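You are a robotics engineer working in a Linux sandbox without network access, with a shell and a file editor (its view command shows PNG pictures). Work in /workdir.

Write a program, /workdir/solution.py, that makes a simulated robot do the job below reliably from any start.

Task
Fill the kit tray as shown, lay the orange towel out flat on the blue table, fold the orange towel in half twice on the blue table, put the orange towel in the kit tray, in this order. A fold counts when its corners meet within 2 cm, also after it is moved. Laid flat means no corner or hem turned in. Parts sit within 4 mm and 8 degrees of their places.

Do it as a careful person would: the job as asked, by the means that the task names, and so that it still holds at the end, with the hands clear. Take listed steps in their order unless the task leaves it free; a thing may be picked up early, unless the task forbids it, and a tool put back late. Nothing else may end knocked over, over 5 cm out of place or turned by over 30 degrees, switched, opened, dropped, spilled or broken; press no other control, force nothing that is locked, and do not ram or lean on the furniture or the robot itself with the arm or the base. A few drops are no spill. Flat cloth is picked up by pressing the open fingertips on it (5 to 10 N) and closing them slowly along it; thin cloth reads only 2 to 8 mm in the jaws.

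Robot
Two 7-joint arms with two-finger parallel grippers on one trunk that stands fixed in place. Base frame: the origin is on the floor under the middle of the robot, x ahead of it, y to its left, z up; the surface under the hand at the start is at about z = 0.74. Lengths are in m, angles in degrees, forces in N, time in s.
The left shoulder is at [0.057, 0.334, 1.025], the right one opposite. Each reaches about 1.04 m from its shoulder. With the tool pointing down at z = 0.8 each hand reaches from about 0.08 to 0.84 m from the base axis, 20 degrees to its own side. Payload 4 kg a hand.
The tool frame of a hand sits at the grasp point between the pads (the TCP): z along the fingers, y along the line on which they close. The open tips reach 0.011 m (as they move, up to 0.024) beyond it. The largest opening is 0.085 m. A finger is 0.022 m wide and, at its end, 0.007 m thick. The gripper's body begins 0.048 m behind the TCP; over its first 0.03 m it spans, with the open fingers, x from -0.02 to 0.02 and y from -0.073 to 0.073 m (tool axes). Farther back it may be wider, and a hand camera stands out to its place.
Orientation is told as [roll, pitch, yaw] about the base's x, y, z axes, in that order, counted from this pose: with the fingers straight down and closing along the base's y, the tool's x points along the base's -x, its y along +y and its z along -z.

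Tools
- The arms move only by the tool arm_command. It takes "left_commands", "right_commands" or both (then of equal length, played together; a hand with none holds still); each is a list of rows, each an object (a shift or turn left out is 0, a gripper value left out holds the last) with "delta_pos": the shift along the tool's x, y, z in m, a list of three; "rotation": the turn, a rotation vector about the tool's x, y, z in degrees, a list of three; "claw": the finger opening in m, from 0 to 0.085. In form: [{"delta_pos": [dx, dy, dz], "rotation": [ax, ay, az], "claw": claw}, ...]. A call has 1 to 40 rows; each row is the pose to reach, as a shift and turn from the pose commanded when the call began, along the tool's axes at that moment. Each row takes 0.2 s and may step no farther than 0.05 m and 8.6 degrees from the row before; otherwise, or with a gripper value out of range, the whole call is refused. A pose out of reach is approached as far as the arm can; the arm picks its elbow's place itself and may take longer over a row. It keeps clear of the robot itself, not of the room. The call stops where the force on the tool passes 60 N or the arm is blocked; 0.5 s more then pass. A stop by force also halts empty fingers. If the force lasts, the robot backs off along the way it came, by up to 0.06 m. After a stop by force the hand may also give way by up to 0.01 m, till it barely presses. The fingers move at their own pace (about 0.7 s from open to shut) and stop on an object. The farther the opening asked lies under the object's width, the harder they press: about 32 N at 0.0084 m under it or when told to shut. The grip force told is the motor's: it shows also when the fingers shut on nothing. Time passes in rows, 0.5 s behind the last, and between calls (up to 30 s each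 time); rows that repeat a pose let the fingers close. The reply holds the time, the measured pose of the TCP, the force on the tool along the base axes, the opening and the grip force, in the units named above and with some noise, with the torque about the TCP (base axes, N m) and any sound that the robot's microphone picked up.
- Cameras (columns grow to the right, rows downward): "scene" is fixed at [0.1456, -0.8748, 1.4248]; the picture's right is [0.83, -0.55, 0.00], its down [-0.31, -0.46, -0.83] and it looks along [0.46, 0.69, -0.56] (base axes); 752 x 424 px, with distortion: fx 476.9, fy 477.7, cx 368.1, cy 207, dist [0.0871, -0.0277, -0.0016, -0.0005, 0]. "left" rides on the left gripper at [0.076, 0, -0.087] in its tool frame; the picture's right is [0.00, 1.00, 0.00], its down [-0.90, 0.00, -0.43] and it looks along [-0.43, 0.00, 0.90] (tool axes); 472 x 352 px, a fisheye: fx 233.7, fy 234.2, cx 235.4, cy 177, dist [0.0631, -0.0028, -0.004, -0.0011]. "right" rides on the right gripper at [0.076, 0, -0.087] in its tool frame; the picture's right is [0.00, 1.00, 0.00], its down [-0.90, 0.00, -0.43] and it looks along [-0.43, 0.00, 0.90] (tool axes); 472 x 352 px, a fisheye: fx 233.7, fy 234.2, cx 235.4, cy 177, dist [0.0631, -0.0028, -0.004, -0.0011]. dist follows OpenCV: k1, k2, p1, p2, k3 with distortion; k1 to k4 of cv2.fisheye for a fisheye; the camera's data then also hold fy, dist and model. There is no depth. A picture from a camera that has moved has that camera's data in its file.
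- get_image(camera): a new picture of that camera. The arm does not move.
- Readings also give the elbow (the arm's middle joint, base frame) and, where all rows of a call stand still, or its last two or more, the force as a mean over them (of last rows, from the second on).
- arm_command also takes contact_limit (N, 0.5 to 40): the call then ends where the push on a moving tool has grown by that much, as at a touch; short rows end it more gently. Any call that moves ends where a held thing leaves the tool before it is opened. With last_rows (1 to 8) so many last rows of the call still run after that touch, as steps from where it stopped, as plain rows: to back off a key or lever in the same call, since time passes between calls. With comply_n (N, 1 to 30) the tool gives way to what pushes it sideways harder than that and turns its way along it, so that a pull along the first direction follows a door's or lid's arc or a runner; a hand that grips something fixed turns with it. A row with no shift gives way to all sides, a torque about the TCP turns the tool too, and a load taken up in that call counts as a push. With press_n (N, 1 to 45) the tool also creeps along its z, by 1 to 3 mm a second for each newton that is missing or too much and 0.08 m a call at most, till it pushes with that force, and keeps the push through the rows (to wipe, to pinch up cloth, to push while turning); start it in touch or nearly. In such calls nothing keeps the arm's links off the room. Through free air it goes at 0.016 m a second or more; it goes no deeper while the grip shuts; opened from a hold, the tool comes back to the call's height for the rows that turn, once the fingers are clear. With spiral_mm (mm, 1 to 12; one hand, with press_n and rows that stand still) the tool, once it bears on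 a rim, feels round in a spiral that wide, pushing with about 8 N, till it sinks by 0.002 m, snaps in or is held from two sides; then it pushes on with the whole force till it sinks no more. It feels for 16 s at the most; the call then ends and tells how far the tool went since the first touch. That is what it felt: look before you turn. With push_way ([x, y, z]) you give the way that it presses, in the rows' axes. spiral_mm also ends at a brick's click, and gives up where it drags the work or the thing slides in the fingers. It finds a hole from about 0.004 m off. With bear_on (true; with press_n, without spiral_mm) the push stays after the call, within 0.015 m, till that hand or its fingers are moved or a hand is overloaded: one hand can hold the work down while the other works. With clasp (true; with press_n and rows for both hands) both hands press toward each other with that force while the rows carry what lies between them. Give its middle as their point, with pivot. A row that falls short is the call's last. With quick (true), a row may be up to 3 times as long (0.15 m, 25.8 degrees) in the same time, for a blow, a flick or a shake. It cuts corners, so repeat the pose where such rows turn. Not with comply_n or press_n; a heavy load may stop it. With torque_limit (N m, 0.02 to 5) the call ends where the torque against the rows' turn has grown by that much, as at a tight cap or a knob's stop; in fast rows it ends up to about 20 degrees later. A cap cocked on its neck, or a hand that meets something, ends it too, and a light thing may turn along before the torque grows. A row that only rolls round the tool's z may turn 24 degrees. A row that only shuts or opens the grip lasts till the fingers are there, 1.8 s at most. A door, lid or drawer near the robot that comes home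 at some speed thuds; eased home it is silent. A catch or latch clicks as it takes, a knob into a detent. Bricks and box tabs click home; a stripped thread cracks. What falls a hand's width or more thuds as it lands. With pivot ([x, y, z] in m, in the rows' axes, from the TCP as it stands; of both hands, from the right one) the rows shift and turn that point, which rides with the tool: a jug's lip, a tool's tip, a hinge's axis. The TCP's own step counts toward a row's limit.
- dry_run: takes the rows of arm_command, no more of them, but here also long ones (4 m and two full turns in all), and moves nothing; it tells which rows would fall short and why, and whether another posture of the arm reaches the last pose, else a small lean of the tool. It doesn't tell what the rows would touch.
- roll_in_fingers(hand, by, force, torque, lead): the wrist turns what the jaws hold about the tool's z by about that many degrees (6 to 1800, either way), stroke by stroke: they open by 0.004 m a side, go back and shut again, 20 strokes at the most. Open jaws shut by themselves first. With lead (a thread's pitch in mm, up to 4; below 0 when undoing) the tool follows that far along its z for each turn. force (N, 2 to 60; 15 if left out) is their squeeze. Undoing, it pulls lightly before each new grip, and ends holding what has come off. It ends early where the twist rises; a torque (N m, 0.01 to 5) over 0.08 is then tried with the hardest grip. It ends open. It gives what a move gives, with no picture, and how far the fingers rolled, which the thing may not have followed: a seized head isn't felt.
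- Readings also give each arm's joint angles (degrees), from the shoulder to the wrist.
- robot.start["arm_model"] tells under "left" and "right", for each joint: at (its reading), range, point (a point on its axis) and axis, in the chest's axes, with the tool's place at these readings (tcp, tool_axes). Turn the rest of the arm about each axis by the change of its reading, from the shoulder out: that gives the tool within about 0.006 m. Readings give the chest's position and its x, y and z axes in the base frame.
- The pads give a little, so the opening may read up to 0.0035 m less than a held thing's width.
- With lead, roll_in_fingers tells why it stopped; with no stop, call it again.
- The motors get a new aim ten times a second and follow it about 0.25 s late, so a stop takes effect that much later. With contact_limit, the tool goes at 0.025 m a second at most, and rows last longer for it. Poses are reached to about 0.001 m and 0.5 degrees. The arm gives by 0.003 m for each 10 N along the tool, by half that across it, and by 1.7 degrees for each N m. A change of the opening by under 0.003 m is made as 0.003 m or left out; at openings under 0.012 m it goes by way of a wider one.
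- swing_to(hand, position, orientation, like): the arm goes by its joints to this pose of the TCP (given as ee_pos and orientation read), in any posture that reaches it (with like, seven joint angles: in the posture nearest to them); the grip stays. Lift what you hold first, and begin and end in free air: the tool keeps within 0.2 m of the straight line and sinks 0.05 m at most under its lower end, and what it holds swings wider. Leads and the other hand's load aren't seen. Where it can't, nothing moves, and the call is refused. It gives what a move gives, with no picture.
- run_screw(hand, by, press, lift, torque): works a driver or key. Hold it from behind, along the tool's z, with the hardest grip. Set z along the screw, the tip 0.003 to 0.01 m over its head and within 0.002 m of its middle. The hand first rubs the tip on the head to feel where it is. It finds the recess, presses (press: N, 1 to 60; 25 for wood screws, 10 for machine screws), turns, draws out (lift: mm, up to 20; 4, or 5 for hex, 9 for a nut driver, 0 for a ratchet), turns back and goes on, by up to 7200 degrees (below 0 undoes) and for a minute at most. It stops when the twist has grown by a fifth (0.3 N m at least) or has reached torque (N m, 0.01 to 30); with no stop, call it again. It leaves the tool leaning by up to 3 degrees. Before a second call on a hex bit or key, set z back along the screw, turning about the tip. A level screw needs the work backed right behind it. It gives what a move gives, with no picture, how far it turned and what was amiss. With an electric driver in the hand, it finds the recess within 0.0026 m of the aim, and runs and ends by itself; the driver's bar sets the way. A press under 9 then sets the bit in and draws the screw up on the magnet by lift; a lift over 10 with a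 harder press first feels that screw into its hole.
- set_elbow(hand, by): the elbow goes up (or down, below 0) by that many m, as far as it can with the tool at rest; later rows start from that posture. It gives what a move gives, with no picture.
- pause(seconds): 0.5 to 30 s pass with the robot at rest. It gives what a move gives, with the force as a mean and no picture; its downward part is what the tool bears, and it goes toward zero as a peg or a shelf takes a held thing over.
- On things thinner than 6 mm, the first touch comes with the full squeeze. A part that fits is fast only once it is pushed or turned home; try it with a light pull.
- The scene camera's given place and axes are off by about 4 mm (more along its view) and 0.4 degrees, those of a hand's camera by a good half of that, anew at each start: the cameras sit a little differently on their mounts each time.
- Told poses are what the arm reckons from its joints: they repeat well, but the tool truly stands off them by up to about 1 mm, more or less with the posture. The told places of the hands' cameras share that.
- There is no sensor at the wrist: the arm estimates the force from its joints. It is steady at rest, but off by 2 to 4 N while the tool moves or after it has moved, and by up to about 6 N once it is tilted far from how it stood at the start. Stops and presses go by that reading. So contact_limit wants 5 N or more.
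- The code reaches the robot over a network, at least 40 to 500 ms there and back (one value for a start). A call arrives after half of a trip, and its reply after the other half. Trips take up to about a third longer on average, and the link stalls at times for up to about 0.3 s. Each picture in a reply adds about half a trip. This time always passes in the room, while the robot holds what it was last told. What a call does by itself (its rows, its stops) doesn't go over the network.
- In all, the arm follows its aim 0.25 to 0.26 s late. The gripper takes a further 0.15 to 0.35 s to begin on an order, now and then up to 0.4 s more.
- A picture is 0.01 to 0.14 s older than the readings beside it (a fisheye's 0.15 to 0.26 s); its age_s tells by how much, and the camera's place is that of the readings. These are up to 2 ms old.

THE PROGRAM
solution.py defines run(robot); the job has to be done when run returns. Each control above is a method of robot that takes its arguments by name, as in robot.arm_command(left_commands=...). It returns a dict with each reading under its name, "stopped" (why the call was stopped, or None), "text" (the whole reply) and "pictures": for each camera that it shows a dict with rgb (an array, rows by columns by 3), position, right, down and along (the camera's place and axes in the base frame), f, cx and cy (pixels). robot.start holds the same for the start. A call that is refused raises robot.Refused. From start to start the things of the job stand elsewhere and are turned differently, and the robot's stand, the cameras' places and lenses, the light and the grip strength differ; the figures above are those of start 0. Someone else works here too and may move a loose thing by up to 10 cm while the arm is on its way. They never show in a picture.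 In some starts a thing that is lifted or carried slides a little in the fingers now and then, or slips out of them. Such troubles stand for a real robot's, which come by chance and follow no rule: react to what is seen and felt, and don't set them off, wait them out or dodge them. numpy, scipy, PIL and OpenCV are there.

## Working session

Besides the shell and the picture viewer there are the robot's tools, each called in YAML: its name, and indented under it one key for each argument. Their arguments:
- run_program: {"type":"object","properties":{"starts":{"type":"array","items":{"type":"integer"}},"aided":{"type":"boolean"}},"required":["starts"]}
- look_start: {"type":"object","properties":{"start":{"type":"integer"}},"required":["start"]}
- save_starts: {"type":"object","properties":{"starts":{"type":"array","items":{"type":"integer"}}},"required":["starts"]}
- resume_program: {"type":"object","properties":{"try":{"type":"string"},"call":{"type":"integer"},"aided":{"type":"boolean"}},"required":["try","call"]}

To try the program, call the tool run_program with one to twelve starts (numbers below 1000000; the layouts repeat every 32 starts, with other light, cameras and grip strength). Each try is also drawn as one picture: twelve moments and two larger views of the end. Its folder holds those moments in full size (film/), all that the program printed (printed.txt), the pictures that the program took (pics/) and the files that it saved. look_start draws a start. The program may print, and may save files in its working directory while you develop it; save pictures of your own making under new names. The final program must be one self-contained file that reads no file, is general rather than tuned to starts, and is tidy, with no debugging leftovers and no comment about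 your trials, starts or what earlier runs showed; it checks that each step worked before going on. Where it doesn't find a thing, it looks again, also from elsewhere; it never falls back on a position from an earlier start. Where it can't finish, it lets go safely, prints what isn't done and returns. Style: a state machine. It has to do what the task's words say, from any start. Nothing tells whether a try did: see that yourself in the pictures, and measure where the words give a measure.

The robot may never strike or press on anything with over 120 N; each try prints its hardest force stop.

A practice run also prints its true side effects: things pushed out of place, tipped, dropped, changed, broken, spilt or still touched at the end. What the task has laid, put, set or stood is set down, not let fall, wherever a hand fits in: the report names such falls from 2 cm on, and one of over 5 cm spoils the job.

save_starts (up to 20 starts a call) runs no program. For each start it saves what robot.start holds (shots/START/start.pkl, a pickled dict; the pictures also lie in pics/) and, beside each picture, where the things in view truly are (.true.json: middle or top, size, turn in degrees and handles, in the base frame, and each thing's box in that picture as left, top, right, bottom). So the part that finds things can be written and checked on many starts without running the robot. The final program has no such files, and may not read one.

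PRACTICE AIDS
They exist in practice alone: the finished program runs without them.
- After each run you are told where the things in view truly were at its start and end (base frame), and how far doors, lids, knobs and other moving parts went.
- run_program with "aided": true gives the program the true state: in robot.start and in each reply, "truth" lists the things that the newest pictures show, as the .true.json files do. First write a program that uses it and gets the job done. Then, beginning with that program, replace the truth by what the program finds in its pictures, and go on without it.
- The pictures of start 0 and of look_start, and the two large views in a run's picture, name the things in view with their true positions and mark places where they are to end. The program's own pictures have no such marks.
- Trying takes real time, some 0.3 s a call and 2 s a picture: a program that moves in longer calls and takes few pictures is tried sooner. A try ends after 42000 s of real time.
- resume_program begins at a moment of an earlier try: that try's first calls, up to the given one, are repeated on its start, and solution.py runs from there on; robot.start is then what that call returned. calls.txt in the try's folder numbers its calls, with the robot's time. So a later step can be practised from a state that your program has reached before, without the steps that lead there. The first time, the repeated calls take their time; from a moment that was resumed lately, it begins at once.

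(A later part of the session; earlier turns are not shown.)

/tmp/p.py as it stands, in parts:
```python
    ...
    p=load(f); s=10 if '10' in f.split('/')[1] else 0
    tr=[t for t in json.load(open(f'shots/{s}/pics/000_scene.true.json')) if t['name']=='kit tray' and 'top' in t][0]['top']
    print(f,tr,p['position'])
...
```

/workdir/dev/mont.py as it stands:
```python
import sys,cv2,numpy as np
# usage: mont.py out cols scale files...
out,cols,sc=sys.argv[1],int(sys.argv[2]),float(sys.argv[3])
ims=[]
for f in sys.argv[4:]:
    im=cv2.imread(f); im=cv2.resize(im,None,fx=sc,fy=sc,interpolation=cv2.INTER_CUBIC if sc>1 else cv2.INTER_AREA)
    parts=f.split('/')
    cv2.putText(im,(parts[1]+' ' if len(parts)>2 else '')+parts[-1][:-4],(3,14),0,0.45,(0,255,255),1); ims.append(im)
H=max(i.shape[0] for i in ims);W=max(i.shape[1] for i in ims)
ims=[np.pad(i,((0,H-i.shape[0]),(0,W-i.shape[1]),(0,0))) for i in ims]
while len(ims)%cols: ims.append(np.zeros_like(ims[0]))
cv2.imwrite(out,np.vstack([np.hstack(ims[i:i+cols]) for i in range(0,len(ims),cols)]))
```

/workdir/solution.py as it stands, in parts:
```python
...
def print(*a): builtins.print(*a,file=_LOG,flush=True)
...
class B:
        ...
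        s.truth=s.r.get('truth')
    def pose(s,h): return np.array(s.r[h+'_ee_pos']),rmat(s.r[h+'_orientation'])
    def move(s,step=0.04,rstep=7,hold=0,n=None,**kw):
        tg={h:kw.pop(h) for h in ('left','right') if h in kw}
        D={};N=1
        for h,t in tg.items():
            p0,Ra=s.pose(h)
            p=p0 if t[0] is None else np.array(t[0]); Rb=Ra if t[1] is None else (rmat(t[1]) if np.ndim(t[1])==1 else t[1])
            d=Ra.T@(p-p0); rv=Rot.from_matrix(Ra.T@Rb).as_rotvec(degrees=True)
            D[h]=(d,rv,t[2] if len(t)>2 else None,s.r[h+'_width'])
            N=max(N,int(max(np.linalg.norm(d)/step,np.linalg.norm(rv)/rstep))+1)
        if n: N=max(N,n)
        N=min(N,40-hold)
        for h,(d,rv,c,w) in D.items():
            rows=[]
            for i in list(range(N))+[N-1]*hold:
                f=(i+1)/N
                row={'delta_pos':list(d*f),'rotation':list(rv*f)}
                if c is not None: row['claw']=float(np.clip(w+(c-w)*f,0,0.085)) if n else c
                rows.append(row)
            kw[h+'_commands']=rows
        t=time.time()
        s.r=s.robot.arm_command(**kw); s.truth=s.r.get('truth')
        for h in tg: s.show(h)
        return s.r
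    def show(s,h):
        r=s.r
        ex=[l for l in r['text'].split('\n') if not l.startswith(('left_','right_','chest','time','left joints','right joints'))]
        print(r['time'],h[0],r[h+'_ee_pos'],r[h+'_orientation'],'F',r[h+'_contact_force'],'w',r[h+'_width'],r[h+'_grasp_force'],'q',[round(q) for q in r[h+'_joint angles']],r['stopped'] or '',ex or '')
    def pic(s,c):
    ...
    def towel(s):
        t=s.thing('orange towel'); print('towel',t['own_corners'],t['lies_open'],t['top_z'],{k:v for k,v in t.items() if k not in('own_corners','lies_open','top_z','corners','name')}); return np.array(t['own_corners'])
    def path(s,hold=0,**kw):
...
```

View /workdir/view/a.png

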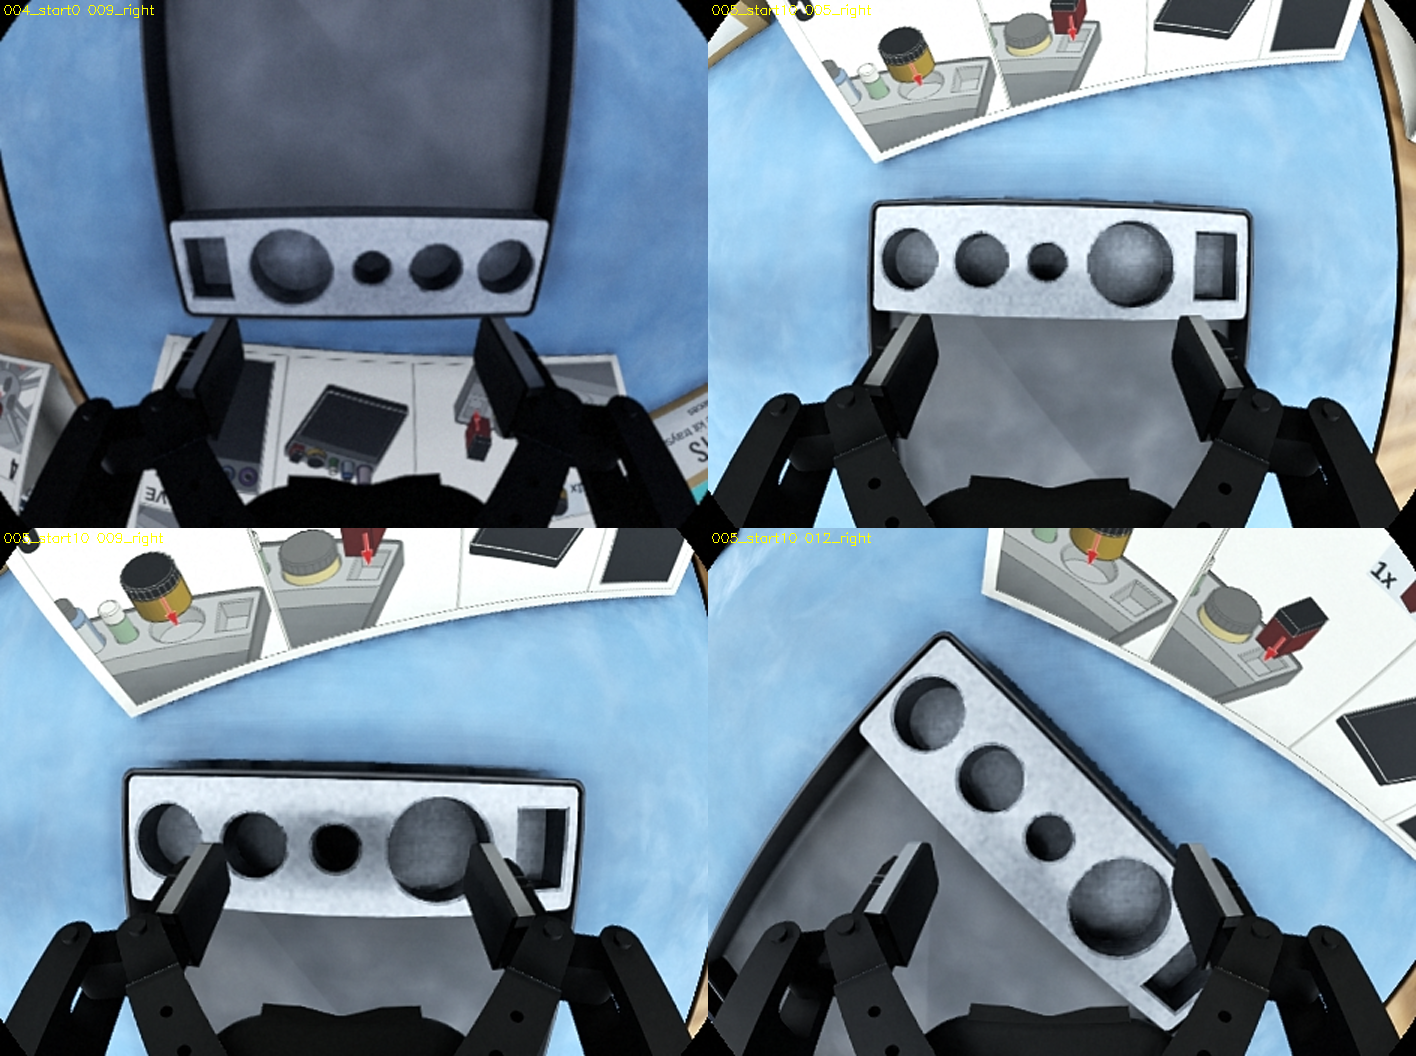

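```bash
cd /workdir; sed -i "s/true.json')) if/true.json'))['things'] if/" /tmp/p.py; python3 /tmp/p.py && python3 dev/mont.py view/a.png 2 1.2 /tmp/o_*png
```

```text
runs/005_start10/pics/005_right.png [0.545, -0.395, 0.744] [ 0.7007 -0.3936  0.9823]
0.764 [(102.5, 157.9, 41.1, 41.5, 42.0), (52.7, 157.7, 35.4, 36.5, 35.5), (10.9, 157.3, 25.6, 26.0, 25.5), (-42.7, 156.8, 55.9, 56.0, 56.0), (-100.3, 156.5, 42.2, 46.0, 33.0)] 71.5 252.0
0.768 [(100.7, 157.9, 40.3, 41.0, 41.0), (51.8, 157.7, 34.8, 36.0, 35.0), (10.7, 157.2, 25.1, 25.5, 25.5), (-41.9, 156.7, 54.9, 55.0, 55.0), (-98.4, 156.5, 41.6, 45.0, 32.5)] 70.5 247.5
0.772 [(98.9, 157.8, 39.6, 40.5, 40.0), (50.8, 157.6, 34.1, 35.5, 34.0), (10.6, 157.2, 24.7, 25.0, 24.5), (-41.0, 156.7, 53.8, 53.5, 54.0), (-96.5, 156.5, 40.7, 44.0, 32.0)] 69.0 243.0
runs/005_start10/pics/009_right.png [0.545, -0.395, 0.744] [ 0.7308 -0.3933  0.9398]
0.764 [] 35.0 133.0
0.768 [] 35.0 130.0
0.772 [] 33.5 127.0
runs/005_start10/pics/012_right.png [0.545, -0.395, 0.744] [ 0.7215 -0.3718  0.9409]
0.764 [(102.5, 154.6, 41.6, 42.5, 42.0), (52.9, 154.5, 35.5, 35.5, 35.5), (10.2, 153.9, 25.6, 27.0, 26.0), (-43.8, 153.0, 56.7, 56.5, 57.5)] 71.5 252.5
0.768 [(100.7, 155.1, 40.7, 41.5, 41.5), (52.2, 155.0, 34.7, 34.5, 35.0), (10.6, 154.4, 25.0, 26.5, 24.5)] 69.5 247.5
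0.772 [(98.9, 155.6, 39.7, 41.0, 40.5), (51.6, 155.4, 33.9, 34.0, 33.5), (10.8, 154.9, 24.5, 26.0, 24.0)] 68.5 241.5
runs/004_start0/pics/009_right.png [0.545, -0.445, 0.744] [ 0.6055 -0.445   0.9661]
0.764 [] 68.0 248.0
0.768 [] 66.5 243.0
0.772 [] 65.5 238.0
```

View /workdir/view/a.png

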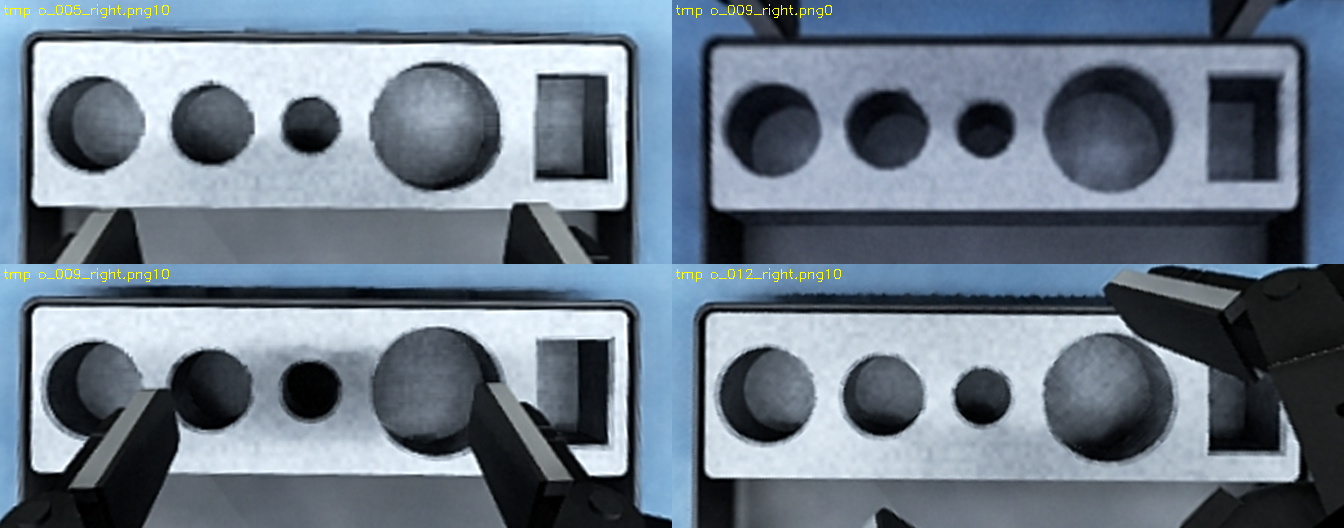

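```bash
mkdir -p /workdir/src; cd /workdir
cat > src/a_motion.py <<'E'
import itertools
from dataclasses import dataclass, field, replace

import cv2
import numpy as np
from scipy import ndimage
from scipy.optimize import least_squares
from scipy.spatial.transform import Rotation

# ---------------------------------------------------------------- geometry

HANDS = ("left", "right")
SIDE = {"left": 1.0, "right": -1.0}
SHOULDER = {hand: np.array([0.057, 0.334 * SIDE[hand], 1.025]) for hand in HANDS}
WRIST_BEHIND_TCP = 0.31
WRIST_REACH = 0.718
OPEN = 0.085
TABLE_Z = 0.74
UP = np.array([0.0, 0.0, 1.0])


class Setback(Exception):
    """A step did not work out; the state machine looks again and retries."""


def unit(angle):
    """The level unit vector with this azimuth (degrees)."""
    return np.array([np.cos(np.radians(angle)), np.sin(np.radians(angle)), 0.0])


def azimuth(v):
    return float(np.degrees(np.arctan2(v[1], v[0])))


def wrap(angle, period=360.0):
    return (angle + period / 2) % period - period / 2


def at_height(p, z):
    return np.array([p[0], p[1], z])


def flat_distance(a, b):
    return float(np.hypot(a[0] - b[0], a[1] - b[1]))


def tip_length(width):
    """How far the fingertips stand beyond the TCP at this opening."""
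    return np.sqrt(0.0575 ** 2 - (width / 2 - 0.0055) ** 2) - 0.033


@dataclass(frozen=True)
class Pose:
    """A TCP pose. head: azimuth of the camera's side of the hand; tilt: how far the
    fingers point that way; roll: a turn about that level direction."""
    p: np.ndarray
    head: float
    tilt: float = 0.0
    roll: float = 0.0

    @property
    def axes(self):
        turn = Rotation.from_euler("ZXY", [self.head + 180, -self.roll, self.tilt], degrees=True)
        return turn.as_matrix() * [-1, 1, -1]

    @classmethod
    def of_tips(cls, point, head, tilt=0.0, roll=0.0, width=0.0):
        """The pose that has the middle of the fingertips at the point."""
        pose = cls(np.asarray(point, float), head, tilt, roll)
        return pose.shifted(-pose.axes[:, 2] * tip_length(width))

    @classmethod
    def of_camera(cls, point, head, tilt):
        """The pose that has the hand camera at the point; tilt 25 looks straight down."""
        pose = cls(np.asarray(point, float), head, tilt)
        return pose.shifted(-pose.axes @ [0.076, 0.0, -0.087])

    def tips(self, width=0.0):
        return self.p + self.axes[:, 2] * tip_length(width)

    def shifted(self, by):
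        return replace(self, p=self.p + by)

    def raised_to(self, z):
        return replace(self, p=at_height(self.p, max(z, self.p[2])))


def wrist_turn(hand, pose):
    """How far the hand is turned from the middle of its last joint's range."""
    return wrap(pose.head - azimuth(pose.p - SHOULDER[hand]))


def in_reach(hand, pose):
    wrist = pose.p - WRIST_BEHIND_TCP * pose.axes[:, 2] - SHOULDER[hand]
    return 0.28 < np.linalg.norm(wrist) < WRIST_REACH and abs(wrist_turn(hand, pose)) < 150


# ---------------------------------------------------------------- arms

class Arms:
    """Moves both arms through poses given in the base frame."""

    def __init__(self, robot):
        self.robot = robot
        self.reading = robot.pause(seconds=0.5)

    def pose(self, hand):
        turn = Rotation.from_euler("xyz", self.reading[hand + "_orientation"], degrees=True)
        yaw, roll, tilt = turn.as_euler("ZXY", degrees=True)
        return Pose(np.array(self.reading[hand + "_ee_pos"]), wrap(yaw - 180), tilt, -roll)

    def width(self, hand):
        return self.reading[hand + "_width"]

    def force(self, hand):
        return np.array(self.reading[hand + "_contact_force"])

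    def follow(self, paths, step=0.045, claw=None, **options):
        """Takes each hand through its list of poses, in step with the other hand.
        Returns why the move was stopped, or None."""
        rows = self._interpolate(paths, step)
        count = len(next(iter(rows.values())))
        for first in range(0, count, 40):
            commands = {hand + "_commands": self._relative(hand, poses[first:first + 40], claw)
                        for hand, poses in rows.items()}
            self.reading = self.robot.arm_command(**commands, **options)
            if self.reading["stopped"]:
                return self.reading["stopped"]
            if any(np.linalg.norm(self.pose(hand).p - poses[:first + 40][-1].p) > 0.02
                   for hand, poses in rows.items()):
                return "out of reach"
        return None

    def move(self, paths, **options):
        """As follow, for moves that have to arrive."""
        stopped = self.follow(paths, **options)
        if stopped:
            raise Setback(f"a move ended early ({stopped})")

    def stay(self, hands, claws, **options):
        """Rows without a shift, one for each finger opening (None keeps it)."""
        rows = [{} if claw is None else {"claw": float(claw)} for claw in claws]
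        rows = [dict(row, delta_pos=[0.0, 0.0, 0.0]) for row in rows]
        self.reading = self.robot.arm_command(**{hand + "_commands": rows for hand in hands}, **options)

    def unwind(self, hand, pose):
        """Goes to the pose by the joints, into the plain elbow-up posture."""
        like = [-azimuth(pose.p - SHOULDER[hand]), 15, 0, 95, 0, 50, 0]
        self.reading = self.robot.swing_to(hand=hand, position=pose.p.tolist(), like=like,
                                           orientation=[0.0, pose.tilt, wrap(pose.head + 180)])

    def _interpolate(self, paths, step):
        def numbers(hand, pose):
            head = azimuth(pose.p - SHOULDER[hand]) + wrist_turn(hand, pose)
            return [*pose.p, head, pose.tilt, pose.roll]

        knots = np.array([[numbers(hand, pose) for pose in [self.pose(hand), *path]]
                          for hand, path in paths.items()])
        rows = []
        for a, b in zip(knots.swapaxes(0, 1), knots.swapaxes(0, 1)[1:]):
            shift = np.linalg.norm((b - a)[:, :3], axis=1).max()
            turn = np.linalg.norm((b - a)[:, 3:], axis=1).max()
            n = int(max(shift / step, turn / 7.0)) + 1
            rows += [a + (b - a) * (i + 1) / n for i in range(n)]
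        return {hand: [Pose(row[k, :3], *row[k, 3:]) for row in rows] for k, hand in enumerate(paths)}

    def _relative(self, hand, poses, claw):
        start = self.pose(hand)
        back = start.axes.T
        grip = {} if claw is None else {"claw": float(claw)}
        return [{"delta_pos": (back @ (pose.p - start.p)).tolist(),
                 "rotation": Rotation.from_matrix(back @ pose.axes).as_rotvec(degrees=True).tolist(),
                 **grip} for pose in poses]

E
cat > src/z_debug.py <<'E'

# ---- development only
import builtins, pickle, time as _time
_LOG = open('log.txt', 'w')
def log(*a): builtins.print(*a, file=_LOG, flush=True)
np.set_printoptions(precision=4, suppress=True, linewidth=200)
class Spy:
    def __init__(s, robot):
        s.r = robot; s.start = robot.start; s.Refused = robot.Refused; s.n = 0; s.truth = {}; s.truths = {}; s.note(robot.start)
    def note(s, r):
        for t in r.get('truth') or []:
            s.truth[t['name'] + ('_top' if 'top' in t else '')] = t
        if r.get('pictures'):
            s.truths[s.n] = dict(s.truth); pickle.dump(s.truths, open('truths.pkl', 'wb'))
    def __getattr__(s, name):
        def call(**kw):
            try: r = getattr(s.r, name)(**kw)
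            except s.r.Refused as e:
                log('   REFUSED', name, e); raise
            s.n += 1; s.note(r)
            if name == 'get_image': log('   #%d pic %s' % (s.n, kw['camera']))
            elif 'time' in r:
                hs = [h for h in HANDS if h + '_commands' in kw or kw.get('hand') == h]
                ex = [l for l in r['text'].split('\n') if not l.startswith(('left_', 'right_', 'chest', 'time', 'truth'))]
                o = {k: v for k, v in kw.items() if not k.endswith('_commands') and k not in ('hand', 'position', 'orientation', 'like', 'push_way')}
                for h in hs:
                    log('   #%d %.1f' % (s.n, r['time']), h[0], r[h + '_ee_pos'], r[h + '_orientation'], 'F', r[h + '_contact_force'], 'w', r[h + '_width'], r[h + '_grasp_force'], 'q', [round(q) for q in r[h + '_joint angles']], o or '', ex or '')
            return r
        return call
E
cat > dev/p1.py <<'E'
PARTS=[('gloss bottle',.019,.117,.078,.0985),('rain repellent bottle',.016,.086,.056,.0508),('scent vial',.011,.066,.054,.0106),('wax pot',.026,.048,.050,-.041),('applicator block',.014,.052,.054,-.0965)]
def hand_points(w):
    t=tip_length(w); P=[]
    def box(x,y,z):
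        g=[np.linspace(a,b,int(abs(b-a)/0.012)+2) for a,b in (x,y,z)]
        P.extend(itertools.product(*g))
    for s in (1,-1):
        box((-.011,.011),(s*w/2,s*(w/2+.008)),(t-.022,t))
        box((-.014,.014),(s*w/2,s*(w/2+.016)),(t-.04,t-.022))
        box((-.02,.02),(s*w/2,s*(w/2+.032)),(t-.06,t-.04))
    box((-.02,.02),(-.073,.073),(-.078,-.048))
    box((-.04,.04),(-.07,.07),(-.14,-.078)); box((-.068,.10),(-.03,.03),(-.14,-.075))
    return np.array(P)
def clearance(pose,pts,obs):
    Q=pose.p+pts@pose.axes.T; c=1
    for o,r,top in obs:
        c=min(c,np.maximum(np.hypot(*(Q[:,:2]-o[:2]).T)-r,Q[:,2]-top).min())
    return c
def best(hand,p,tilt,heads,w,obs,lift):
    pts=hand_points(w); out=[]
    for h in heads:
        q=Pose(p,h,tilt)
        if in_reach(hand,q) and in_reach(hand,q.shifted(UP*lift)):
            c=clearance(q,pts,obs)
            if c>0.002: out.append((abs(wrist_turn(hand,q))/100+300*max(0,0.012-c),c,q))
    return min(out,key=lambda t:t[0]) if out else None
def run(robot):
    robot=Spy(robot); A=Arms(robot); T=robot.truth
    pic=lambda c:robot.get_image(camera=c)
    home={h:Pose.of_camera([0.42,0.3*SIDE[h],1.2],0,28) for h in HANDS}
    for h in HANDS: A.unwind(h,home[h])
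    pic('left');pic('right');pic('scene')
    tr=np.array(T['kit tray_top']['top']); f=T['kit tray_top']['yaw']+90
    row=tr+.155*unit(f)
    for dh,z,back in ((-50,1.0,.07),(0,.97,.05),(60,1.0,.07)):
        q=Pose.of_camera(at_height(row-back*unit(f+dh),z),f+dh,25)
        A.move({'right':[q]}); A.stay(['right'],[None]); pic('right')
    placed=[]; rng=np.random.default_rng(int(tr[0]*1e3+abs(T['scent vial']['centre'][0])*1e4))
    for k,(name,r,hgt,gz,py) in enumerate(PARTS):
      for attempt in range(4):
       try:
        pic('scene'); t=T[name]; c=np.array(t['centre']); log('PART',name,c,t['yaw'],t['tilt'])
        if t['tilt']>10: break
        obs=[(np.array(T[n]['centre']),rr if n[0]!='a' else .024,T[n]['foot_top_z'][1]) for n,rr,*_ in PARTS if n!=name]
        tw=[(np.array(T['orange towel']['centre']),.06,.81)]
        goal=at_height(row+py*unit(f+90),0.746+gz); wo=min(OPEN,2*r+.024)
        hp=np.arange(-180,180,15) if k<4 else [t['yaw']+90,t['yaw']-90]
        hq=np.arange(-180,180,15)+f if k<4 else [f]
        opts=[]
        for tilt in (0,10,20,30,40):
            dz=UP*.011*np.sin(np.radians(tilt))-UP*.02*(1-np.cos(np.radians(tilt)))
            a=best('right',at_height(c,.74+gz)+dz,tilt,hp,wo,obs+tw,.13); b=best('right',goal+dz,tilt,hq,2*r+.008,obs,.06)
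            if a and b: opts.append((a[0]+b[0]+tilt/20,'right',a[2],b[2],True,a[1],b[1]))
        if not opts:
            spots=[tr+x*unit(f)+y*unit(f+90) for x in (-.09,-.05,0,.05) for y in (.2,.25,.3,.35,.4,.45)]
            spots=[s for s in spots if all(flat_distance(s,o[0])>.09 for o in obs) and all(flat_distance(s,o)>.06 for o in T['orange towel']['corners']) and flat_distance(s,tw[0][0])>.17]
            for s in spots:
              for tilt in (0,10,20,30,40):
                dz=UP*.011*np.sin(np.radians(tilt))-UP*.02*(1-np.cos(np.radians(tilt)))
                a=best('left',at_height(c,.74+gz)+dz,tilt,hp,wo,obs+tw,.13); b=best('left',at_height(s,.74+gz)+dz,tilt,[-45,-30,-15] if k<4 else [-15],wo,obs+tw,.13)
                if a and b: opts.append((a[0]+b[0]+tilt/20,'left',a[2],b[2],False,a[1],b[1]))
              if opts: break
        if not opts: log('NO PLAN'); break
        _,h,a,b,ins,ca,cb=min(opts,key=lambda o:o[0]); o='left' if h=='right' else 'right'
        log('plan',h,a,b,ca,cb)
        A.move({h:[A.pose(h).raised_to(.92),a.raised_to(.91)],o:[A.pose(o).raised_to(.92),home[o]]},claw=OPEN); pic(h)
        if flat_distance(T[name]['centre'],c)>.003: log('MOVED',T[name]['centre']); continue
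        A.move({h:[a]},claw=wo,step=.025); pic(h)
        A.stay([h],[2*r-.009,None])
        A.move({h:[a.shifted(UP*.13)]},step=.03); pic(h)
        mid=replace(b,p=b.p+UP*.13-(.08*unit(f) if ins else 0))
        if ins:
            err=unit(rng.uniform(0,360))*rng.choice([0,.001,.002,.003,.004]); log('err',err); b=b.shifted(err)
            A.move({h:[mid,b.shifted(UP*.05)]}); A.move({h:[b.shifted(UP*.033)]}); pic(h); log('above',T[name]['centre'],T[name]['tilt'],goal)
            st=A.follow({h:[b.shifted(-UP*.008)]},step=.003,contact_limit=7)
            log('depth',A.pose(h).p-b.p,st)
            if A.pose(h).p[2]>b.p[2]+.006:
                A.stay([h],[None]*2,press_n=10,spiral_mm=6,push_way=(b.axes.T@-UP).tolist()); log('spiral',A.pose(h).p-b.p)
            A.stay([h],[2*r+.008,None])
        else:
            A.move({h:[mid,b.shifted(UP*.012)]}); A.follow({h:[b.shifted(-UP*.005)]},step=.003,contact_limit=6); A.stay([h],[wo,None])
        q=A.pose(h); A.move({h:[q.shifted(UP*.05),q.raised_to(.92).shifted(-.04*unit(f))]},step=.03); pic(h)
        log('RES',name,ins,np.array(T[name]['centre'])-goal,T[name]['foot_top_z'],T[name]['tilt'],T[name]['yaw'],T['kit tray_top'])
        if ins: break
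       except Setback as e:
        log('SETBACK',e); A.move({h:[A.pose(h).raised_to(.93)]},claw=OPEN); pic(h)
    A.move({h:[home[h]] for h in HANDS},claw=OPEN); pic('left'); pic('right')
    c=np.array(T['orange towel']['centre']); h='left' if c[1]>0 else 'right'
    A.move({h:[Pose.of_camera(at_height(c-.13*unit(f),1.06),f,25)]}); pic(h)
E
cat src/a_motion.py src/z_debug.py dev/p1.py > solution.py
```

```text
(no output)
```

run_program:
  starts: [0,1,4,5,6,7,12,13,18,21,26,29]
  aided: true

```text
start 0: the program ran to its end; ended at 219 s after 138 calls; force stops 0; side effects: none; picture: runs/019_start0/film.png
truly, at the start (base frame, m): gloss bottle middle [0.771, 0.319, 0.798], turned 16.0 degrees; rain repellent bottle middle [0.522, 0.451, 0.783], turned 104.0 degrees; scent vial middle [0.456, -0.041, 0.773], turned 102.0 degrees; wax pot middle [0.582, 0.357, 0.764], turned 113.0 degrees; applicator block middle [0.687, 0.208, 0.766], turned -104.0 degrees; orange towel middle [0.661, 0.061, 0.76], its own corners [[0.711, 0.133, 0.743], [0.746, -0.009, 0.748], [0.653, -0.071, 0.743], [0.568, 0.214, 0.743]], 36% lying open; blue table top [0.744, -0.11, 0.74], turned -90.0 degrees; kit tray top [0.545, -0.445, 0.744], turned -90.0 degrees
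truly, at the end (base frame, m): gloss bottle middle [0.494, -0.173, 0.759], turned -27.0 degrees; rain repellent bottle middle [0.702, -0.394, 0.791], turned 13.0 degrees; scent vial middle [0.702, -0.435, 0.781], turned 162.0 degrees; wax pot middle [0.703, -0.487, 0.772], turned 85.0 degrees; applicator block middle [0.631, -0.496, 0.758], turned -2.0 degrees; orange towel middle [0.661, 0.061, 0.76], its own corners [[0.711, 0.133, 0.743], [0.746, -0.009, 0.748], [0.653, -0.071, 0.743], [0.568, 0.214, 0.743]], 36% lying open; blue table top [0.744, -0.11, 0.74], turned -90.0 degrees; kit tray top [0.545, -0.445, 0.744], turned -90.0 degrees; kit tray middle [0.58, -0.445, 0.756], turned -90.0 degrees

start 1: the program crashed; ended at 220 s after 142 calls; force stops 0; side effects: none; picture: runs/019_start1/film.png
truly, at the start (base frame, m): gloss bottle middle [0.679, 0.176, 0.798], turned -85.0 degrees; rain repellent bottle middle [0.47, 0.203, 0.783], turned 141.0 degrees; scent vial middle [0.654, 0.234, 0.773], turned 0.0 degrees; wax pot middle [0.427, 0.044, 0.764], turned -146.0 degrees; applicator block middle [0.468, 0.277, 0.766], turned 45.0 degrees; orange towel middle [0.589, 0.009, 0.759], its own corners [[0.638, 0.081, 0.744], [0.676, -0.061, 0.744], [0.561, -0.133, 0.752], [0.501, 0.169, 0.743]], 37% lying open; blue table top [0.744, -0.16, 0.74], turned -90.0 degrees; kit tray top [0.545, -0.495, 0.744], turned -90.0 degrees; kit tray middle [0.58, -0.495, 0.756], turned -90.0 degrees
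truly, at the end (base frame, m): gloss bottle middle [0.698, -0.396, 0.806], turned -114.0 degrees; rain repellent bottle middle [0.698, -0.445, 0.791], turned -87.0 degrees; scent vial middle [0.531, -0.257, 0.751], turned -96.0 degrees; wax pot middle [0.522, -0.552, 0.768], turned 39.0 degrees; applicator block middle [0.616, -0.509, 0.758], turned -158.0 degrees; orange towel middle [0.589, 0.009, 0.759], its own corners [[0.638, 0.081, 0.744], [0.676, -0.061, 0.744], [0.561, -0.133, 0.752], [0.501, 0.169, 0.743]], 37% lying open; blue table top [0.744, -0.16, 0.74], turned -90.0 degrees; kit tray top [0.542, -0.494, 0.744], turned -90.0 degrees
Traceback (most recent call last):
  File "solution.py", line 292, in run
    A.move({h:[Pose.of_camera(at_height(c-.13*unit(f),1.06),f,25)]}); pic(h)
    ~~~~~~^^^^^^^^^^^^^^^^^^^^^^^^^^^^^^^^^^^^^^^^^^^^^^^^^^^^^^^^^^
  File "solution.py", line 138, in move
    raise Setback(f"a move ended early ({stopped})")
<run_path>.Setback: a move ended early (out of reach)

start 4: the program crashed; ended at 163 s after 105 calls; force stops 0; side effects: none; picture: runs/019_start4/film.png
truly, at the start (base frame, m): gloss bottle middle [0.597, 0.397, 0.798], turned 3.0 degrees; rain repellent bottle middle [0.498, 0.238, 0.783], turned 148.0 degrees; scent vial middle [0.601, 0.303, 0.773], turned 68.0 degrees; wax pot middle [0.727, 0.473, 0.764], turned 43.0 degrees; applicator block middle [0.527, 0.39, 0.766], turned 10.0 degrees; orange towel middle [0.73, 0.123, 0.76], its own corners [[0.767, 0.205, 0.743], [0.826, 0.071, 0.745], [0.745, -0.007, 0.743], [0.608, 0.215, 0.743]], 34% lying open; blue table top [0.794, -0.06, 0.74], turned -90.0 degrees; kit tray top [0.595, -0.395, 0.744], turned -90.0 degrees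; kit tray middle [0.63, -0.395, 0.756], turned -90.0 degrees
truly, at the end (base frame, m): gloss bottle middle [0.752, -0.297, 0.806], turned -57.0 degrees; rain repellent bottle middle [0.75, -0.346, 0.791], turned -90.0 degrees; scent vial middle [0.814, -0.371, 0.768], turned 149.0 degrees; wax pot middle [0.727, 0.473, 0.764], turned 43.0 degrees; applicator block middle [0.527, 0.39, 0.766], turned 10.0 degrees; orange towel middle [0.73, 0.123, 0.76], its own corners [[0.767, 0.205, 0.743], [0.826, 0.071, 0.745], [0.745, -0.007, 0.743], [0.608, 0.215, 0.743]], 34% lying open; blue table top [0.794, -0.06, 0.74], turned -90.0 degrees; kit tray top [0.595, -0.395, 0.744], turned -90.0 degrees; kit tray middle [0.63, -0.395, 0.756], turned -90.0 degrees; leaflet middle [0.938, -0.45, 0.873], turned -92.0 degrees
Traceback (most recent call last):
  File "solution.py", line 277, in run
    A.move({h:[mid,b.shifted(UP*.05)]}); A.move({h:[b.shifted(UP*.033)]}); pic(h); log('above',T[name]['centre'],T[name]['tilt'],goal)
                                         ~~~~~~^^^^^^^^^^^^^^^^^^^^^^^^^^
  File "solution.py", line 138, in move
    raise Setback(f"a move ended early ({stopped})")
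<run_path>.Setback: a move ended early (out of reach)

During handling of the above exception, another exception occurred:

Traceback (most recent call last):
  File "solution.py", line 289, in run
    log('SETBACK',e); A.move({h:[A.pose(h).raised_to(.93)]},claw=OPEN); pic(h)
                      ~~~~~~^^^^^^^^^^^^^^^^^^^^^^^^^^^^^^^^^^^^^^^^^^
  File "solution.py", line 138, in move
    raise Setback(f"a move ended early ({stopped})")
<run_path>.Setback: a move ended early (out of reach)

start 5: the program ran to its end; ended at 202 s after 140 calls; force stops 0; side effects: none; picture: runs/019_start5/film.png
truly, at the start (base frame, m): gloss bottle middle [0.48, 0.34, 0.798], turned 25.0 degrees; rain repellent bottle middle [0.743, 0.313, 0.783], turned 75.0 degrees; scent vial middle [0.49, 0.25, 0.773], turned -20.0 degrees; wax pot middle [0.689, 0.423, 0.764], turned -15.0 degrees; applicator block middle [0.74, 0.513, 0.766], turned 105.0 degrees; orange towel middle [0.692, 0.166, 0.76], its own corners [[0.737, 0.238, 0.743], [0.777, 0.097, 0.747], [0.676, 0.033, 0.743], [0.599, 0.279, 0.743]], 35% lying open; blue table top [0.794, -0.01, 0.74], turned -90.0 degrees; kit tray top [0.595, -0.345, 0.744], turned -90.0 degrees
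truly, at the end (base frame, m): gloss bottle middle [0.48, 0.34, 0.798], turned 25.0 degrees; rain repellent bottle middle [0.75, -0.293, 0.791], turned 1.0 degrees; scent vial middle [0.75, -0.333, 0.781], turned 11.0 degrees; wax pot middle [0.749, -0.385, 0.772], turned -165.0 degrees; applicator block middle [0.749, -0.441, 0.774], turned 90.0 degrees; orange towel middle [0.692, 0.166, 0.76], its own corners [[0.737, 0.238, 0.743], [0.777, 0.097, 0.747], [0.676, 0.033, 0.743], [0.599, 0.279, 0.743]], 35% lying open; blue table top [0.794, -0.01, 0.74], turned -90.0 degrees; kit tray top [0.592, -0.342, 0.744], turned -90.0 degrees; kit tray middle [0.627, -0.342, 0.756], turned -90.0 degrees

start 6: the program crashed; ended at 115 s after 71 calls; force stops 0; side effects: none; picture: runs/019_start6/film.png
truly, at the start (base frame, m): gloss bottle middle [0.622, 0.216, 0.798], turned -87.0 degrees; rain repellent bottle middle [0.456, 0.188, 0.783], turned 14.0 degrees; scent vial middle [0.698, 0.316, 0.773], turned -123.0 degrees; wax pot middle [0.479, 0.0, 0.764], turned -100.0 degrees; applicator block middle [0.493, 0.34, 0.766], turned -6.0 degrees; orange towel middle [0.682, -0.016, 0.759], its own corners [[0.718, 0.059, 0.743], [0.77, -0.082, 0.743], [0.681, -0.147, 0.743], [0.583, 0.133, 0.743]], 36% lying open; blue table top [0.794, -0.16, 0.74], turned -90.0 degrees; kit tray top [0.595, -0.495, 0.744], turned -90.0 degrees
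truly, at the end (base frame, m): gloss bottle middle [0.749, -0.396, 0.806], turned -132.0 degrees; rain repellent bottle middle [0.75, -0.444, 0.791], turned 30.0 degrees; scent vial middle [0.561, -0.238, 0.751], turned 137.0 degrees; wax pot middle [0.756, -0.541, 0.785], turned -172.0 degrees; orange towel middle [0.682, -0.016, 0.759], its own corners [[0.718, 0.059, 0.743], [0.77, -0.082, 0.743], [0.681, -0.147, 0.743], [0.583, 0.133, 0.743]], 36% lying open; blue table top [0.794, -0.16, 0.74], turned -90.0 degrees; kit tray top [0.593, -0.495, 0.744], turned -90.0 degrees; kit tray middle [0.628, -0.495, 0.756], turned -90.0 degrees; leaflet middle [0.965, -0.527, 0.873], turned -91.0 degrees
Traceback (most recent call last):
  File "solution.py", line 277, in run
    A.move({h:[mid,b.shifted(UP*.05)]}); A.move({h:[b.shifted(UP*.033)]}); pic(h); log('above',T[name]['centre'],T[name]['tilt'],goal)
    ~~~~~~^^^^^^^^^^^^^^^^^^^^^^^^^^^^^
  File "solution.py", line 138, in move
    raise Setback(f"a move ended early ({stopped})")
<run_path>.Setback: a move ended early (out of reach)

During handling of the above exception, another exception occurred:

Traceback (most recent call last):
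  File "solution.py", line 289, in run
    log('SETBACK',e); A.move({h:[A.pose(h).raised_to(.93)]},claw=OPEN); pic(h)
                      ~~~~~~^^^^^^^^^^^^^^^^^^^^^^^^^^^^^^^^^^^^^^^^^^
  File "solution.py", line 138, in move
    raise Setback(f"a move ended early ({stopped})")
<run_path>.Setback: a move ended early (out of reach)

start 7: the program ran to its end; ended at 237 s after 132 calls; force stops 0; side effects: none; picture: runs/019_start7/film.png
truly, at the start (base frame, m): gloss bottle middle [0.492, 0.543, 0.798], turned 161.0 degrees; rain repellent bottle middle [0.408, 0.286, 0.783], turned -151.0 degrees; scent vial middle [0.593, 0.424, 0.773], turned -108.0 degrees; wax pot middle [0.502, 0.434, 0.764], turned -179.0 degrees; applicator block middle [0.453, 0.138, 0.766], turned -88.0 degrees; orange towel middle [0.667, 0.198, 0.76], its own corners [[0.713, 0.27, 0.743], [0.752, 0.132, 0.746], [0.66, 0.066, 0.743], [0.574, 0.352, 0.743]], 36% lying open; blue table top [0.744, -0.01, 0.74], turned -90.0 degrees; kit tray top [0.545, -0.345, 0.744], turned -90.0 degrees; kit tray middle [0.58, -0.345, 0.756], turned -90.0 degrees
truly, at the end (base frame, m): gloss bottle middle [0.7, -0.245, 0.806], turned 64.0 degrees; rain repellent bottle middle [0.408, 0.286, 0.783], turned -151.0 degrees; scent vial middle [0.7, -0.334, 0.781], turned 118.0 degrees; wax pot middle [0.502, 0.434, 0.764], turned -179.0 degrees; applicator block middle [0.7, -0.442, 0.774], turned -90.0 degrees; orange towel middle [0.667, 0.198, 0.76], its own corners [[0.713, 0.27, 0.743], [0.752, 0.132, 0.746], [0.66, 0.066, 0.743], [0.574, 0.352, 0.743]], 36% lying open; blue table top [0.744, -0.01, 0.74], turned -90.0 degrees; kit tray top [0.544, -0.344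, 0.744], turned -90.0 degrees; kit tray middle [0.579, -0.344, 0.756], turned -90.0 degrees

start 12: the program ran to its end; ended at 284 s after 172 calls; force stops 0; side effects: none; picture: runs/019_start12/film.png
truly, at the start (base frame, m): gloss bottle middle [0.583, 0.283, 0.798], turned 81.0 degrees; rain repellent bottle middle [0.732, 0.223, 0.783], turned 79.0 degrees; scent vial middle [0.554, 0.095, 0.773], turned -8.0 degrees; wax pot middle [0.506, 0.17, 0.764], turned 90.0 degrees; applicator block middle [0.761, 0.288, 0.766], turned 90.0 degrees; orange towel middle [0.767, 0.047, 0.76], its own corners [[0.814, 0.124, 0.744], [0.853, -0.023, 0.745], [0.767, -0.088, 0.758], [0.677, 0.193, 0.743]], 35% lying open; blue table top [0.844, -0.11, 0.74], turned -90.0 degrees; kit tray top [0.645, -0.445, 0.744], turned -90.0 degrees; kit tray middle [0.68, -0.445, 0.756], turned -90.0 degrees
truly, at the end (base frame, m): gloss bottle middle [0.797, -0.349, 0.806], turned 35.0 degrees; rain repellent bottle middle [0.555, -0.245, 0.783], turned 5.0 degrees; scent vial middle [0.797, -0.437, 0.781], turned -23.0 degrees; wax pot middle [0.797, -0.489, 0.772], turned -18.0 degrees; applicator block middle [0.555, -0.145, 0.766], turned 75.0 degrees; orange towel middle [0.767, 0.047, 0.76], its own corners [[0.814, 0.124, 0.744], [0.853, -0.023, 0.745], [0.767, -0.088, 0.758], [0.677, 0.193, 0.743]], 35% lying open; blue table top [0.844, -0.11, 0.74], turned -90.0 degrees; kit tray top [0.64, -0.445, 0.744], turned -90.0 degrees

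start 13: the program crashed; ended at 242 s after 132 calls; force stops 0; side effects: none; picture: runs/019_start13/film.png
truly, at the start (base frame, m): gloss bottle middle [0.512, 0.421, 0.798], turned -148.0 degrees; rain repellent bottle middle [0.579, 0.377, 0.783], turned -33.0 degrees; scent vial middle [0.576, 0.486, 0.773], turned -163.0 degrees; wax pot middle [0.519, 0.204, 0.764], turned 9.0 degrees; applicator block middle [0.66, 0.535, 0.766], turned 7.0 degrees; orange towel middle [0.747, 0.222, 0.761], its own corners [[0.808, 0.299, 0.745], [0.834, 0.156, 0.743], [0.751, 0.086, 0.758], [0.658, 0.363, 0.743]], 35% lying open; blue table top [0.844, -0.01, 0.74], turned -90.0 degrees; kit tray top [0.645, -0.345, 0.744], turned -90.0 degrees; kit tray middle [0.68, -0.345, 0.756], turned -90.0 degrees
truly, at the end (base frame, m): gloss bottle middle [0.512, 0.421, 0.798], turned -148.0 degrees; rain repellent bottle middle [0.799, -0.289, 0.791], turned -108.0 degrees; scent vial middle [0.808, -0.344, 0.803], turned -88.0 degrees; wax pot middle [0.802, -0.383, 0.772], turned 104.0 degrees; applicator block middle [0.806, -0.438, 0.78], turned -89.0 degrees; orange towel middle [0.747, 0.222, 0.761], its own corners [[0.808, 0.299, 0.745], [0.834, 0.156, 0.743], [0.751, 0.086, 0.758], [0.658, 0.363, 0.743]], 35% lying open; blue table top [0.844, -0.01, 0.74], turned -90.0 degrees; kit tray top [0.643, -0.342, 0.744], turned -89.0 degrees; kit tray middle [0.678, -0.342, 0.756], turned -89.0 degrees; leaflet middle [1.009, -0.366, 0.873], turned -79.0 degrees
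Traceback (most recent call last):
  File "solution.py", line 285, in run
    q=A.pose(h); A.move({h:[q.shifted(UP*.05),q.raised_to(.92).shifted(-.04*unit(f))]},step=.03); pic(h)
                 ~~~~~~^^^^^^^^^^^^^^^^^^^^^^^^^^^^^^^^^^^^^^^^^^^^^^^^^^^^^^^^^^^^^^^^^^^^^^^^^
  File "solution.py", line 138, in move
    raise Setback(f"a move ended early ({stopped})")
<run_path>.Setback: a move ended early (out of reach)

During handling of the above exception, another exception occurred:

Traceback (most recent call last):
  File "solution.py", line 289, in run
    log('SETBACK',e); A.move({h:[A.pose(h).raised_to(.93)]},claw=OPEN); pic(h)
                      ~~~~~~^^^^^^^^^^^^^^^^^^^^^^^^^^^^^^^^^^^^^^^^^^
  File "solution.py", line 138, in move
    raise Setback(f"a move ended early ({stopped})")
<run_path>.Setback: a move ended early (out of reach)

start 18: the program ran to its end; ended at 175 s after 93 calls; force stops 0; side effects: none; picture: runs/019_start18/film.png
truly, at the start (base frame, m): gloss bottle middle [0.488, 0.161, 0.798], turned 3.0 degrees; rain repellent bottle middle [0.457, 0.005, 0.783], turned 8.0 degrees; scent vial middle [0.707, 0.235, 0.773], turned 18.0 degrees; wax pot middle [0.713, 0.159, 0.764], turned 24.0 degrees; applicator block middle [0.434, 0.297, 0.766], turned 177.0 degrees; orange towel middle [0.607, -0.036, 0.76], its own corners [[0.657, 0.05, 0.745], [0.707, -0.083, 0.745], [0.635, -0.171, 0.758], [0.482, 0.088, 0.743]], 36% lying open; blue table top [0.744, -0.21, 0.74], turned -90.0 degrees; kit tray top [0.545, -0.545, 0.744], turned -90.0 degrees; kit tray middle [0.58, -0.545, 0.756], turned -90.0 degrees
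truly, at the end (base frame, m): gloss bottle middle [0.699, -0.446, 0.806], turned -57.0 degrees; rain repellent bottle middle [0.699, -0.494, 0.791], turned -127.0 degrees; scent vial middle [0.442, -0.311, 0.751], turned -49.0 degrees; wax pot middle [0.7, -0.587, 0.772], turned 9.0 degrees; applicator block middle [0.469, -0.023, 0.766], turned -126.0 degrees; orange towel middle [0.606, -0.036, 0.76], its own corners [[0.657, 0.05, 0.745], [0.707, -0.083, 0.745], [0.635, -0.17, 0.757], [0.476, 0.086, 0.743]], 37% lying open; blue table top [0.744, -0.21, 0.74], turned -90.0 degrees; kit tray top [0.543, -0.544, 0.744], turned -90.0 degrees

start 21: the program ran to its end; ended at 241 s after 142 calls; force stops 1, the hardest at 74 N; side effects: none; picture: runs/019_start21/film.png
truly, at the start (base frame, m): gloss bottle middle [0.413, 0.459, 0.798], turned -123.0 degrees; rain repellent bottle middle [0.799, 0.456, 0.783], turned -136.0 degrees; scent vial middle [0.615, 0.501, 0.773], turned -89.0 degrees; wax pot middle [0.441, 0.196, 0.764], turned -108.0 degrees; applicator block middle [0.554, 0.516, 0.766], turned 6.0 degrees; orange towel middle [0.649, 0.238, 0.759], its own corners [[0.712, 0.305, 0.745], [0.726, 0.159, 0.743], [0.618, 0.103, 0.757], [0.581, 0.401, 0.743]], 36% lying open; blue table top [0.744, 0.04, 0.74], turned -90.0 degrees; kit tray top [0.545, -0.295, 0.744], turned -90.0 degrees; kit tray middle [0.58, -0.295, 0.756], turned -90.0 degrees
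truly, at the end (base frame, m): gloss bottle middle [0.413, 0.459, 0.798], turned -123.0 degrees; rain repellent bottle middle [0.699, -0.241, 0.791], turned 149.0 degrees; scent vial middle [0.699, -0.282, 0.781], turned -89.0 degrees; wax pot middle [0.699, -0.334, 0.772], turned 132.0 degrees; applicator block middle [0.7, -0.39, 0.774], turned -90.0 degrees; orange towel middle [0.649, 0.238, 0.759], its own corners [[0.712, 0.305, 0.745], [0.726, 0.159, 0.743], [0.618, 0.103, 0.757], [0.581, 0.401, 0.743]], 36% lying open; blue table top [0.744, 0.04, 0.74], turned -90.0 degrees; kit tray top [0.542, -0.292, 0.744], turned -90.0 degrees; kit tray middle [0.577, -0.292, 0.756], turned -90.0 degrees

start 26: the program ran to its end; ended at 201 s after 147 calls; force stops 8, the hardest at 89 N; side effects: none; picture: runs/019_start26/film.png
truly, at the start (base frame, m): gloss bottle middle [0.648, 0.336, 0.798], turned 19.0 degrees; rain repellent bottle middle [0.733, 0.221, 0.783], turned -126.0 degrees; scent vial middle [0.492, 0.215, 0.773], turned -178.0 degrees; wax pot middle [0.548, 0.293, 0.764], turned 170.0 degrees; applicator block middle [0.718, 0.338, 0.766], turned 46.0 degrees; orange towel middle [0.739, 0.081, 0.759], its own corners [[0.779, 0.163, 0.743], [0.833, 0.027, 0.749], [0.762, -0.043, 0.743], [0.625, 0.218, 0.743]], 35% lying open; blue table top [0.844, -0.11, 0.74], turned -90.0 degrees; kit tray top [0.645, -0.445, 0.744], turned -90.0 degrees
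truly, at the end (base frame, m): gloss bottle middle [0.799, -0.347, 0.806], turned -27.0 degrees; rain repellent bottle middle [0.555, -0.245, 0.783], turned -154.0 degrees; scent vial middle [0.492, 0.215, 0.773], turned -178.0 degrees; wax pot middle [0.548, 0.293, 0.764], turned 170.0 degrees; applicator block middle [0.547, -0.056, 0.754], turned 40.0 degrees; orange towel middle [0.739, 0.081, 0.759], its own corners [[0.779, 0.163, 0.743], [0.833, 0.027, 0.749], [0.762, -0.043, 0.743], [0.625, 0.218, 0.743]], 35% lying open; blue table top [0.844, -0.11, 0.74], turned -90.0 degrees; kit tray top [0.643, -0.445, 0.744], turned -90.0 degrees

start 29: the program ran to its end; ended at 192 s after 119 calls; force stops 5, the hardest at 87 N; side effects: none; picture: runs/019_start29/film.png
truly, at the start (base frame, m): gloss bottle middle [0.516, 0.237, 0.798], turned -63.0 degrees; rain repellent bottle middle [0.785, 0.267, 0.783], turned 2.0 degrees; scent vial middle [0.703, 0.245, 0.773], turned -43.0 degrees; wax pot middle [0.489, 0.338, 0.764], turned -160.0 degrees; applicator block middle [0.426, 0.124, 0.766], turned 84.0 degrees; orange towel middle [0.612, 0.015, 0.759], its own corners [[0.654, 0.09, 0.743], [0.7, -0.05, 0.747], [0.602, -0.12, 0.743], [0.517, 0.12, 0.743]], 35% lying open; blue table top [0.744, -0.16, 0.74], turned -90.0 degrees; kit tray top [0.545, -0.495, 0.744], turned -90.0 degrees
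truly, at the end (base frame, m): gloss bottle middle [0.699, -0.395, 0.806], turned -108.0 degrees; rain repellent bottle middle [0.699, -0.443, 0.791], turned 23.0 degrees; scent vial middle [0.492, -0.228, 0.751], turned -38.0 degrees; wax pot middle [0.489, 0.338, 0.764], turned -160.0 degrees; applicator block middle [0.614, -0.589, 0.758], turned 30.0 degrees; orange towel middle [0.612, 0.015, 0.759], its own corners [[0.654, 0.09, 0.743], [0.7, -0.05, 0.747], [0.602, -0.12, 0.743], [0.517, 0.12, 0.743]], 35% lying open; blue table top [0.744, -0.16, 0.74], turned -90.0 degrees; kit tray top [0.543, -0.494, 0.744], turned -90.0 degrees
```

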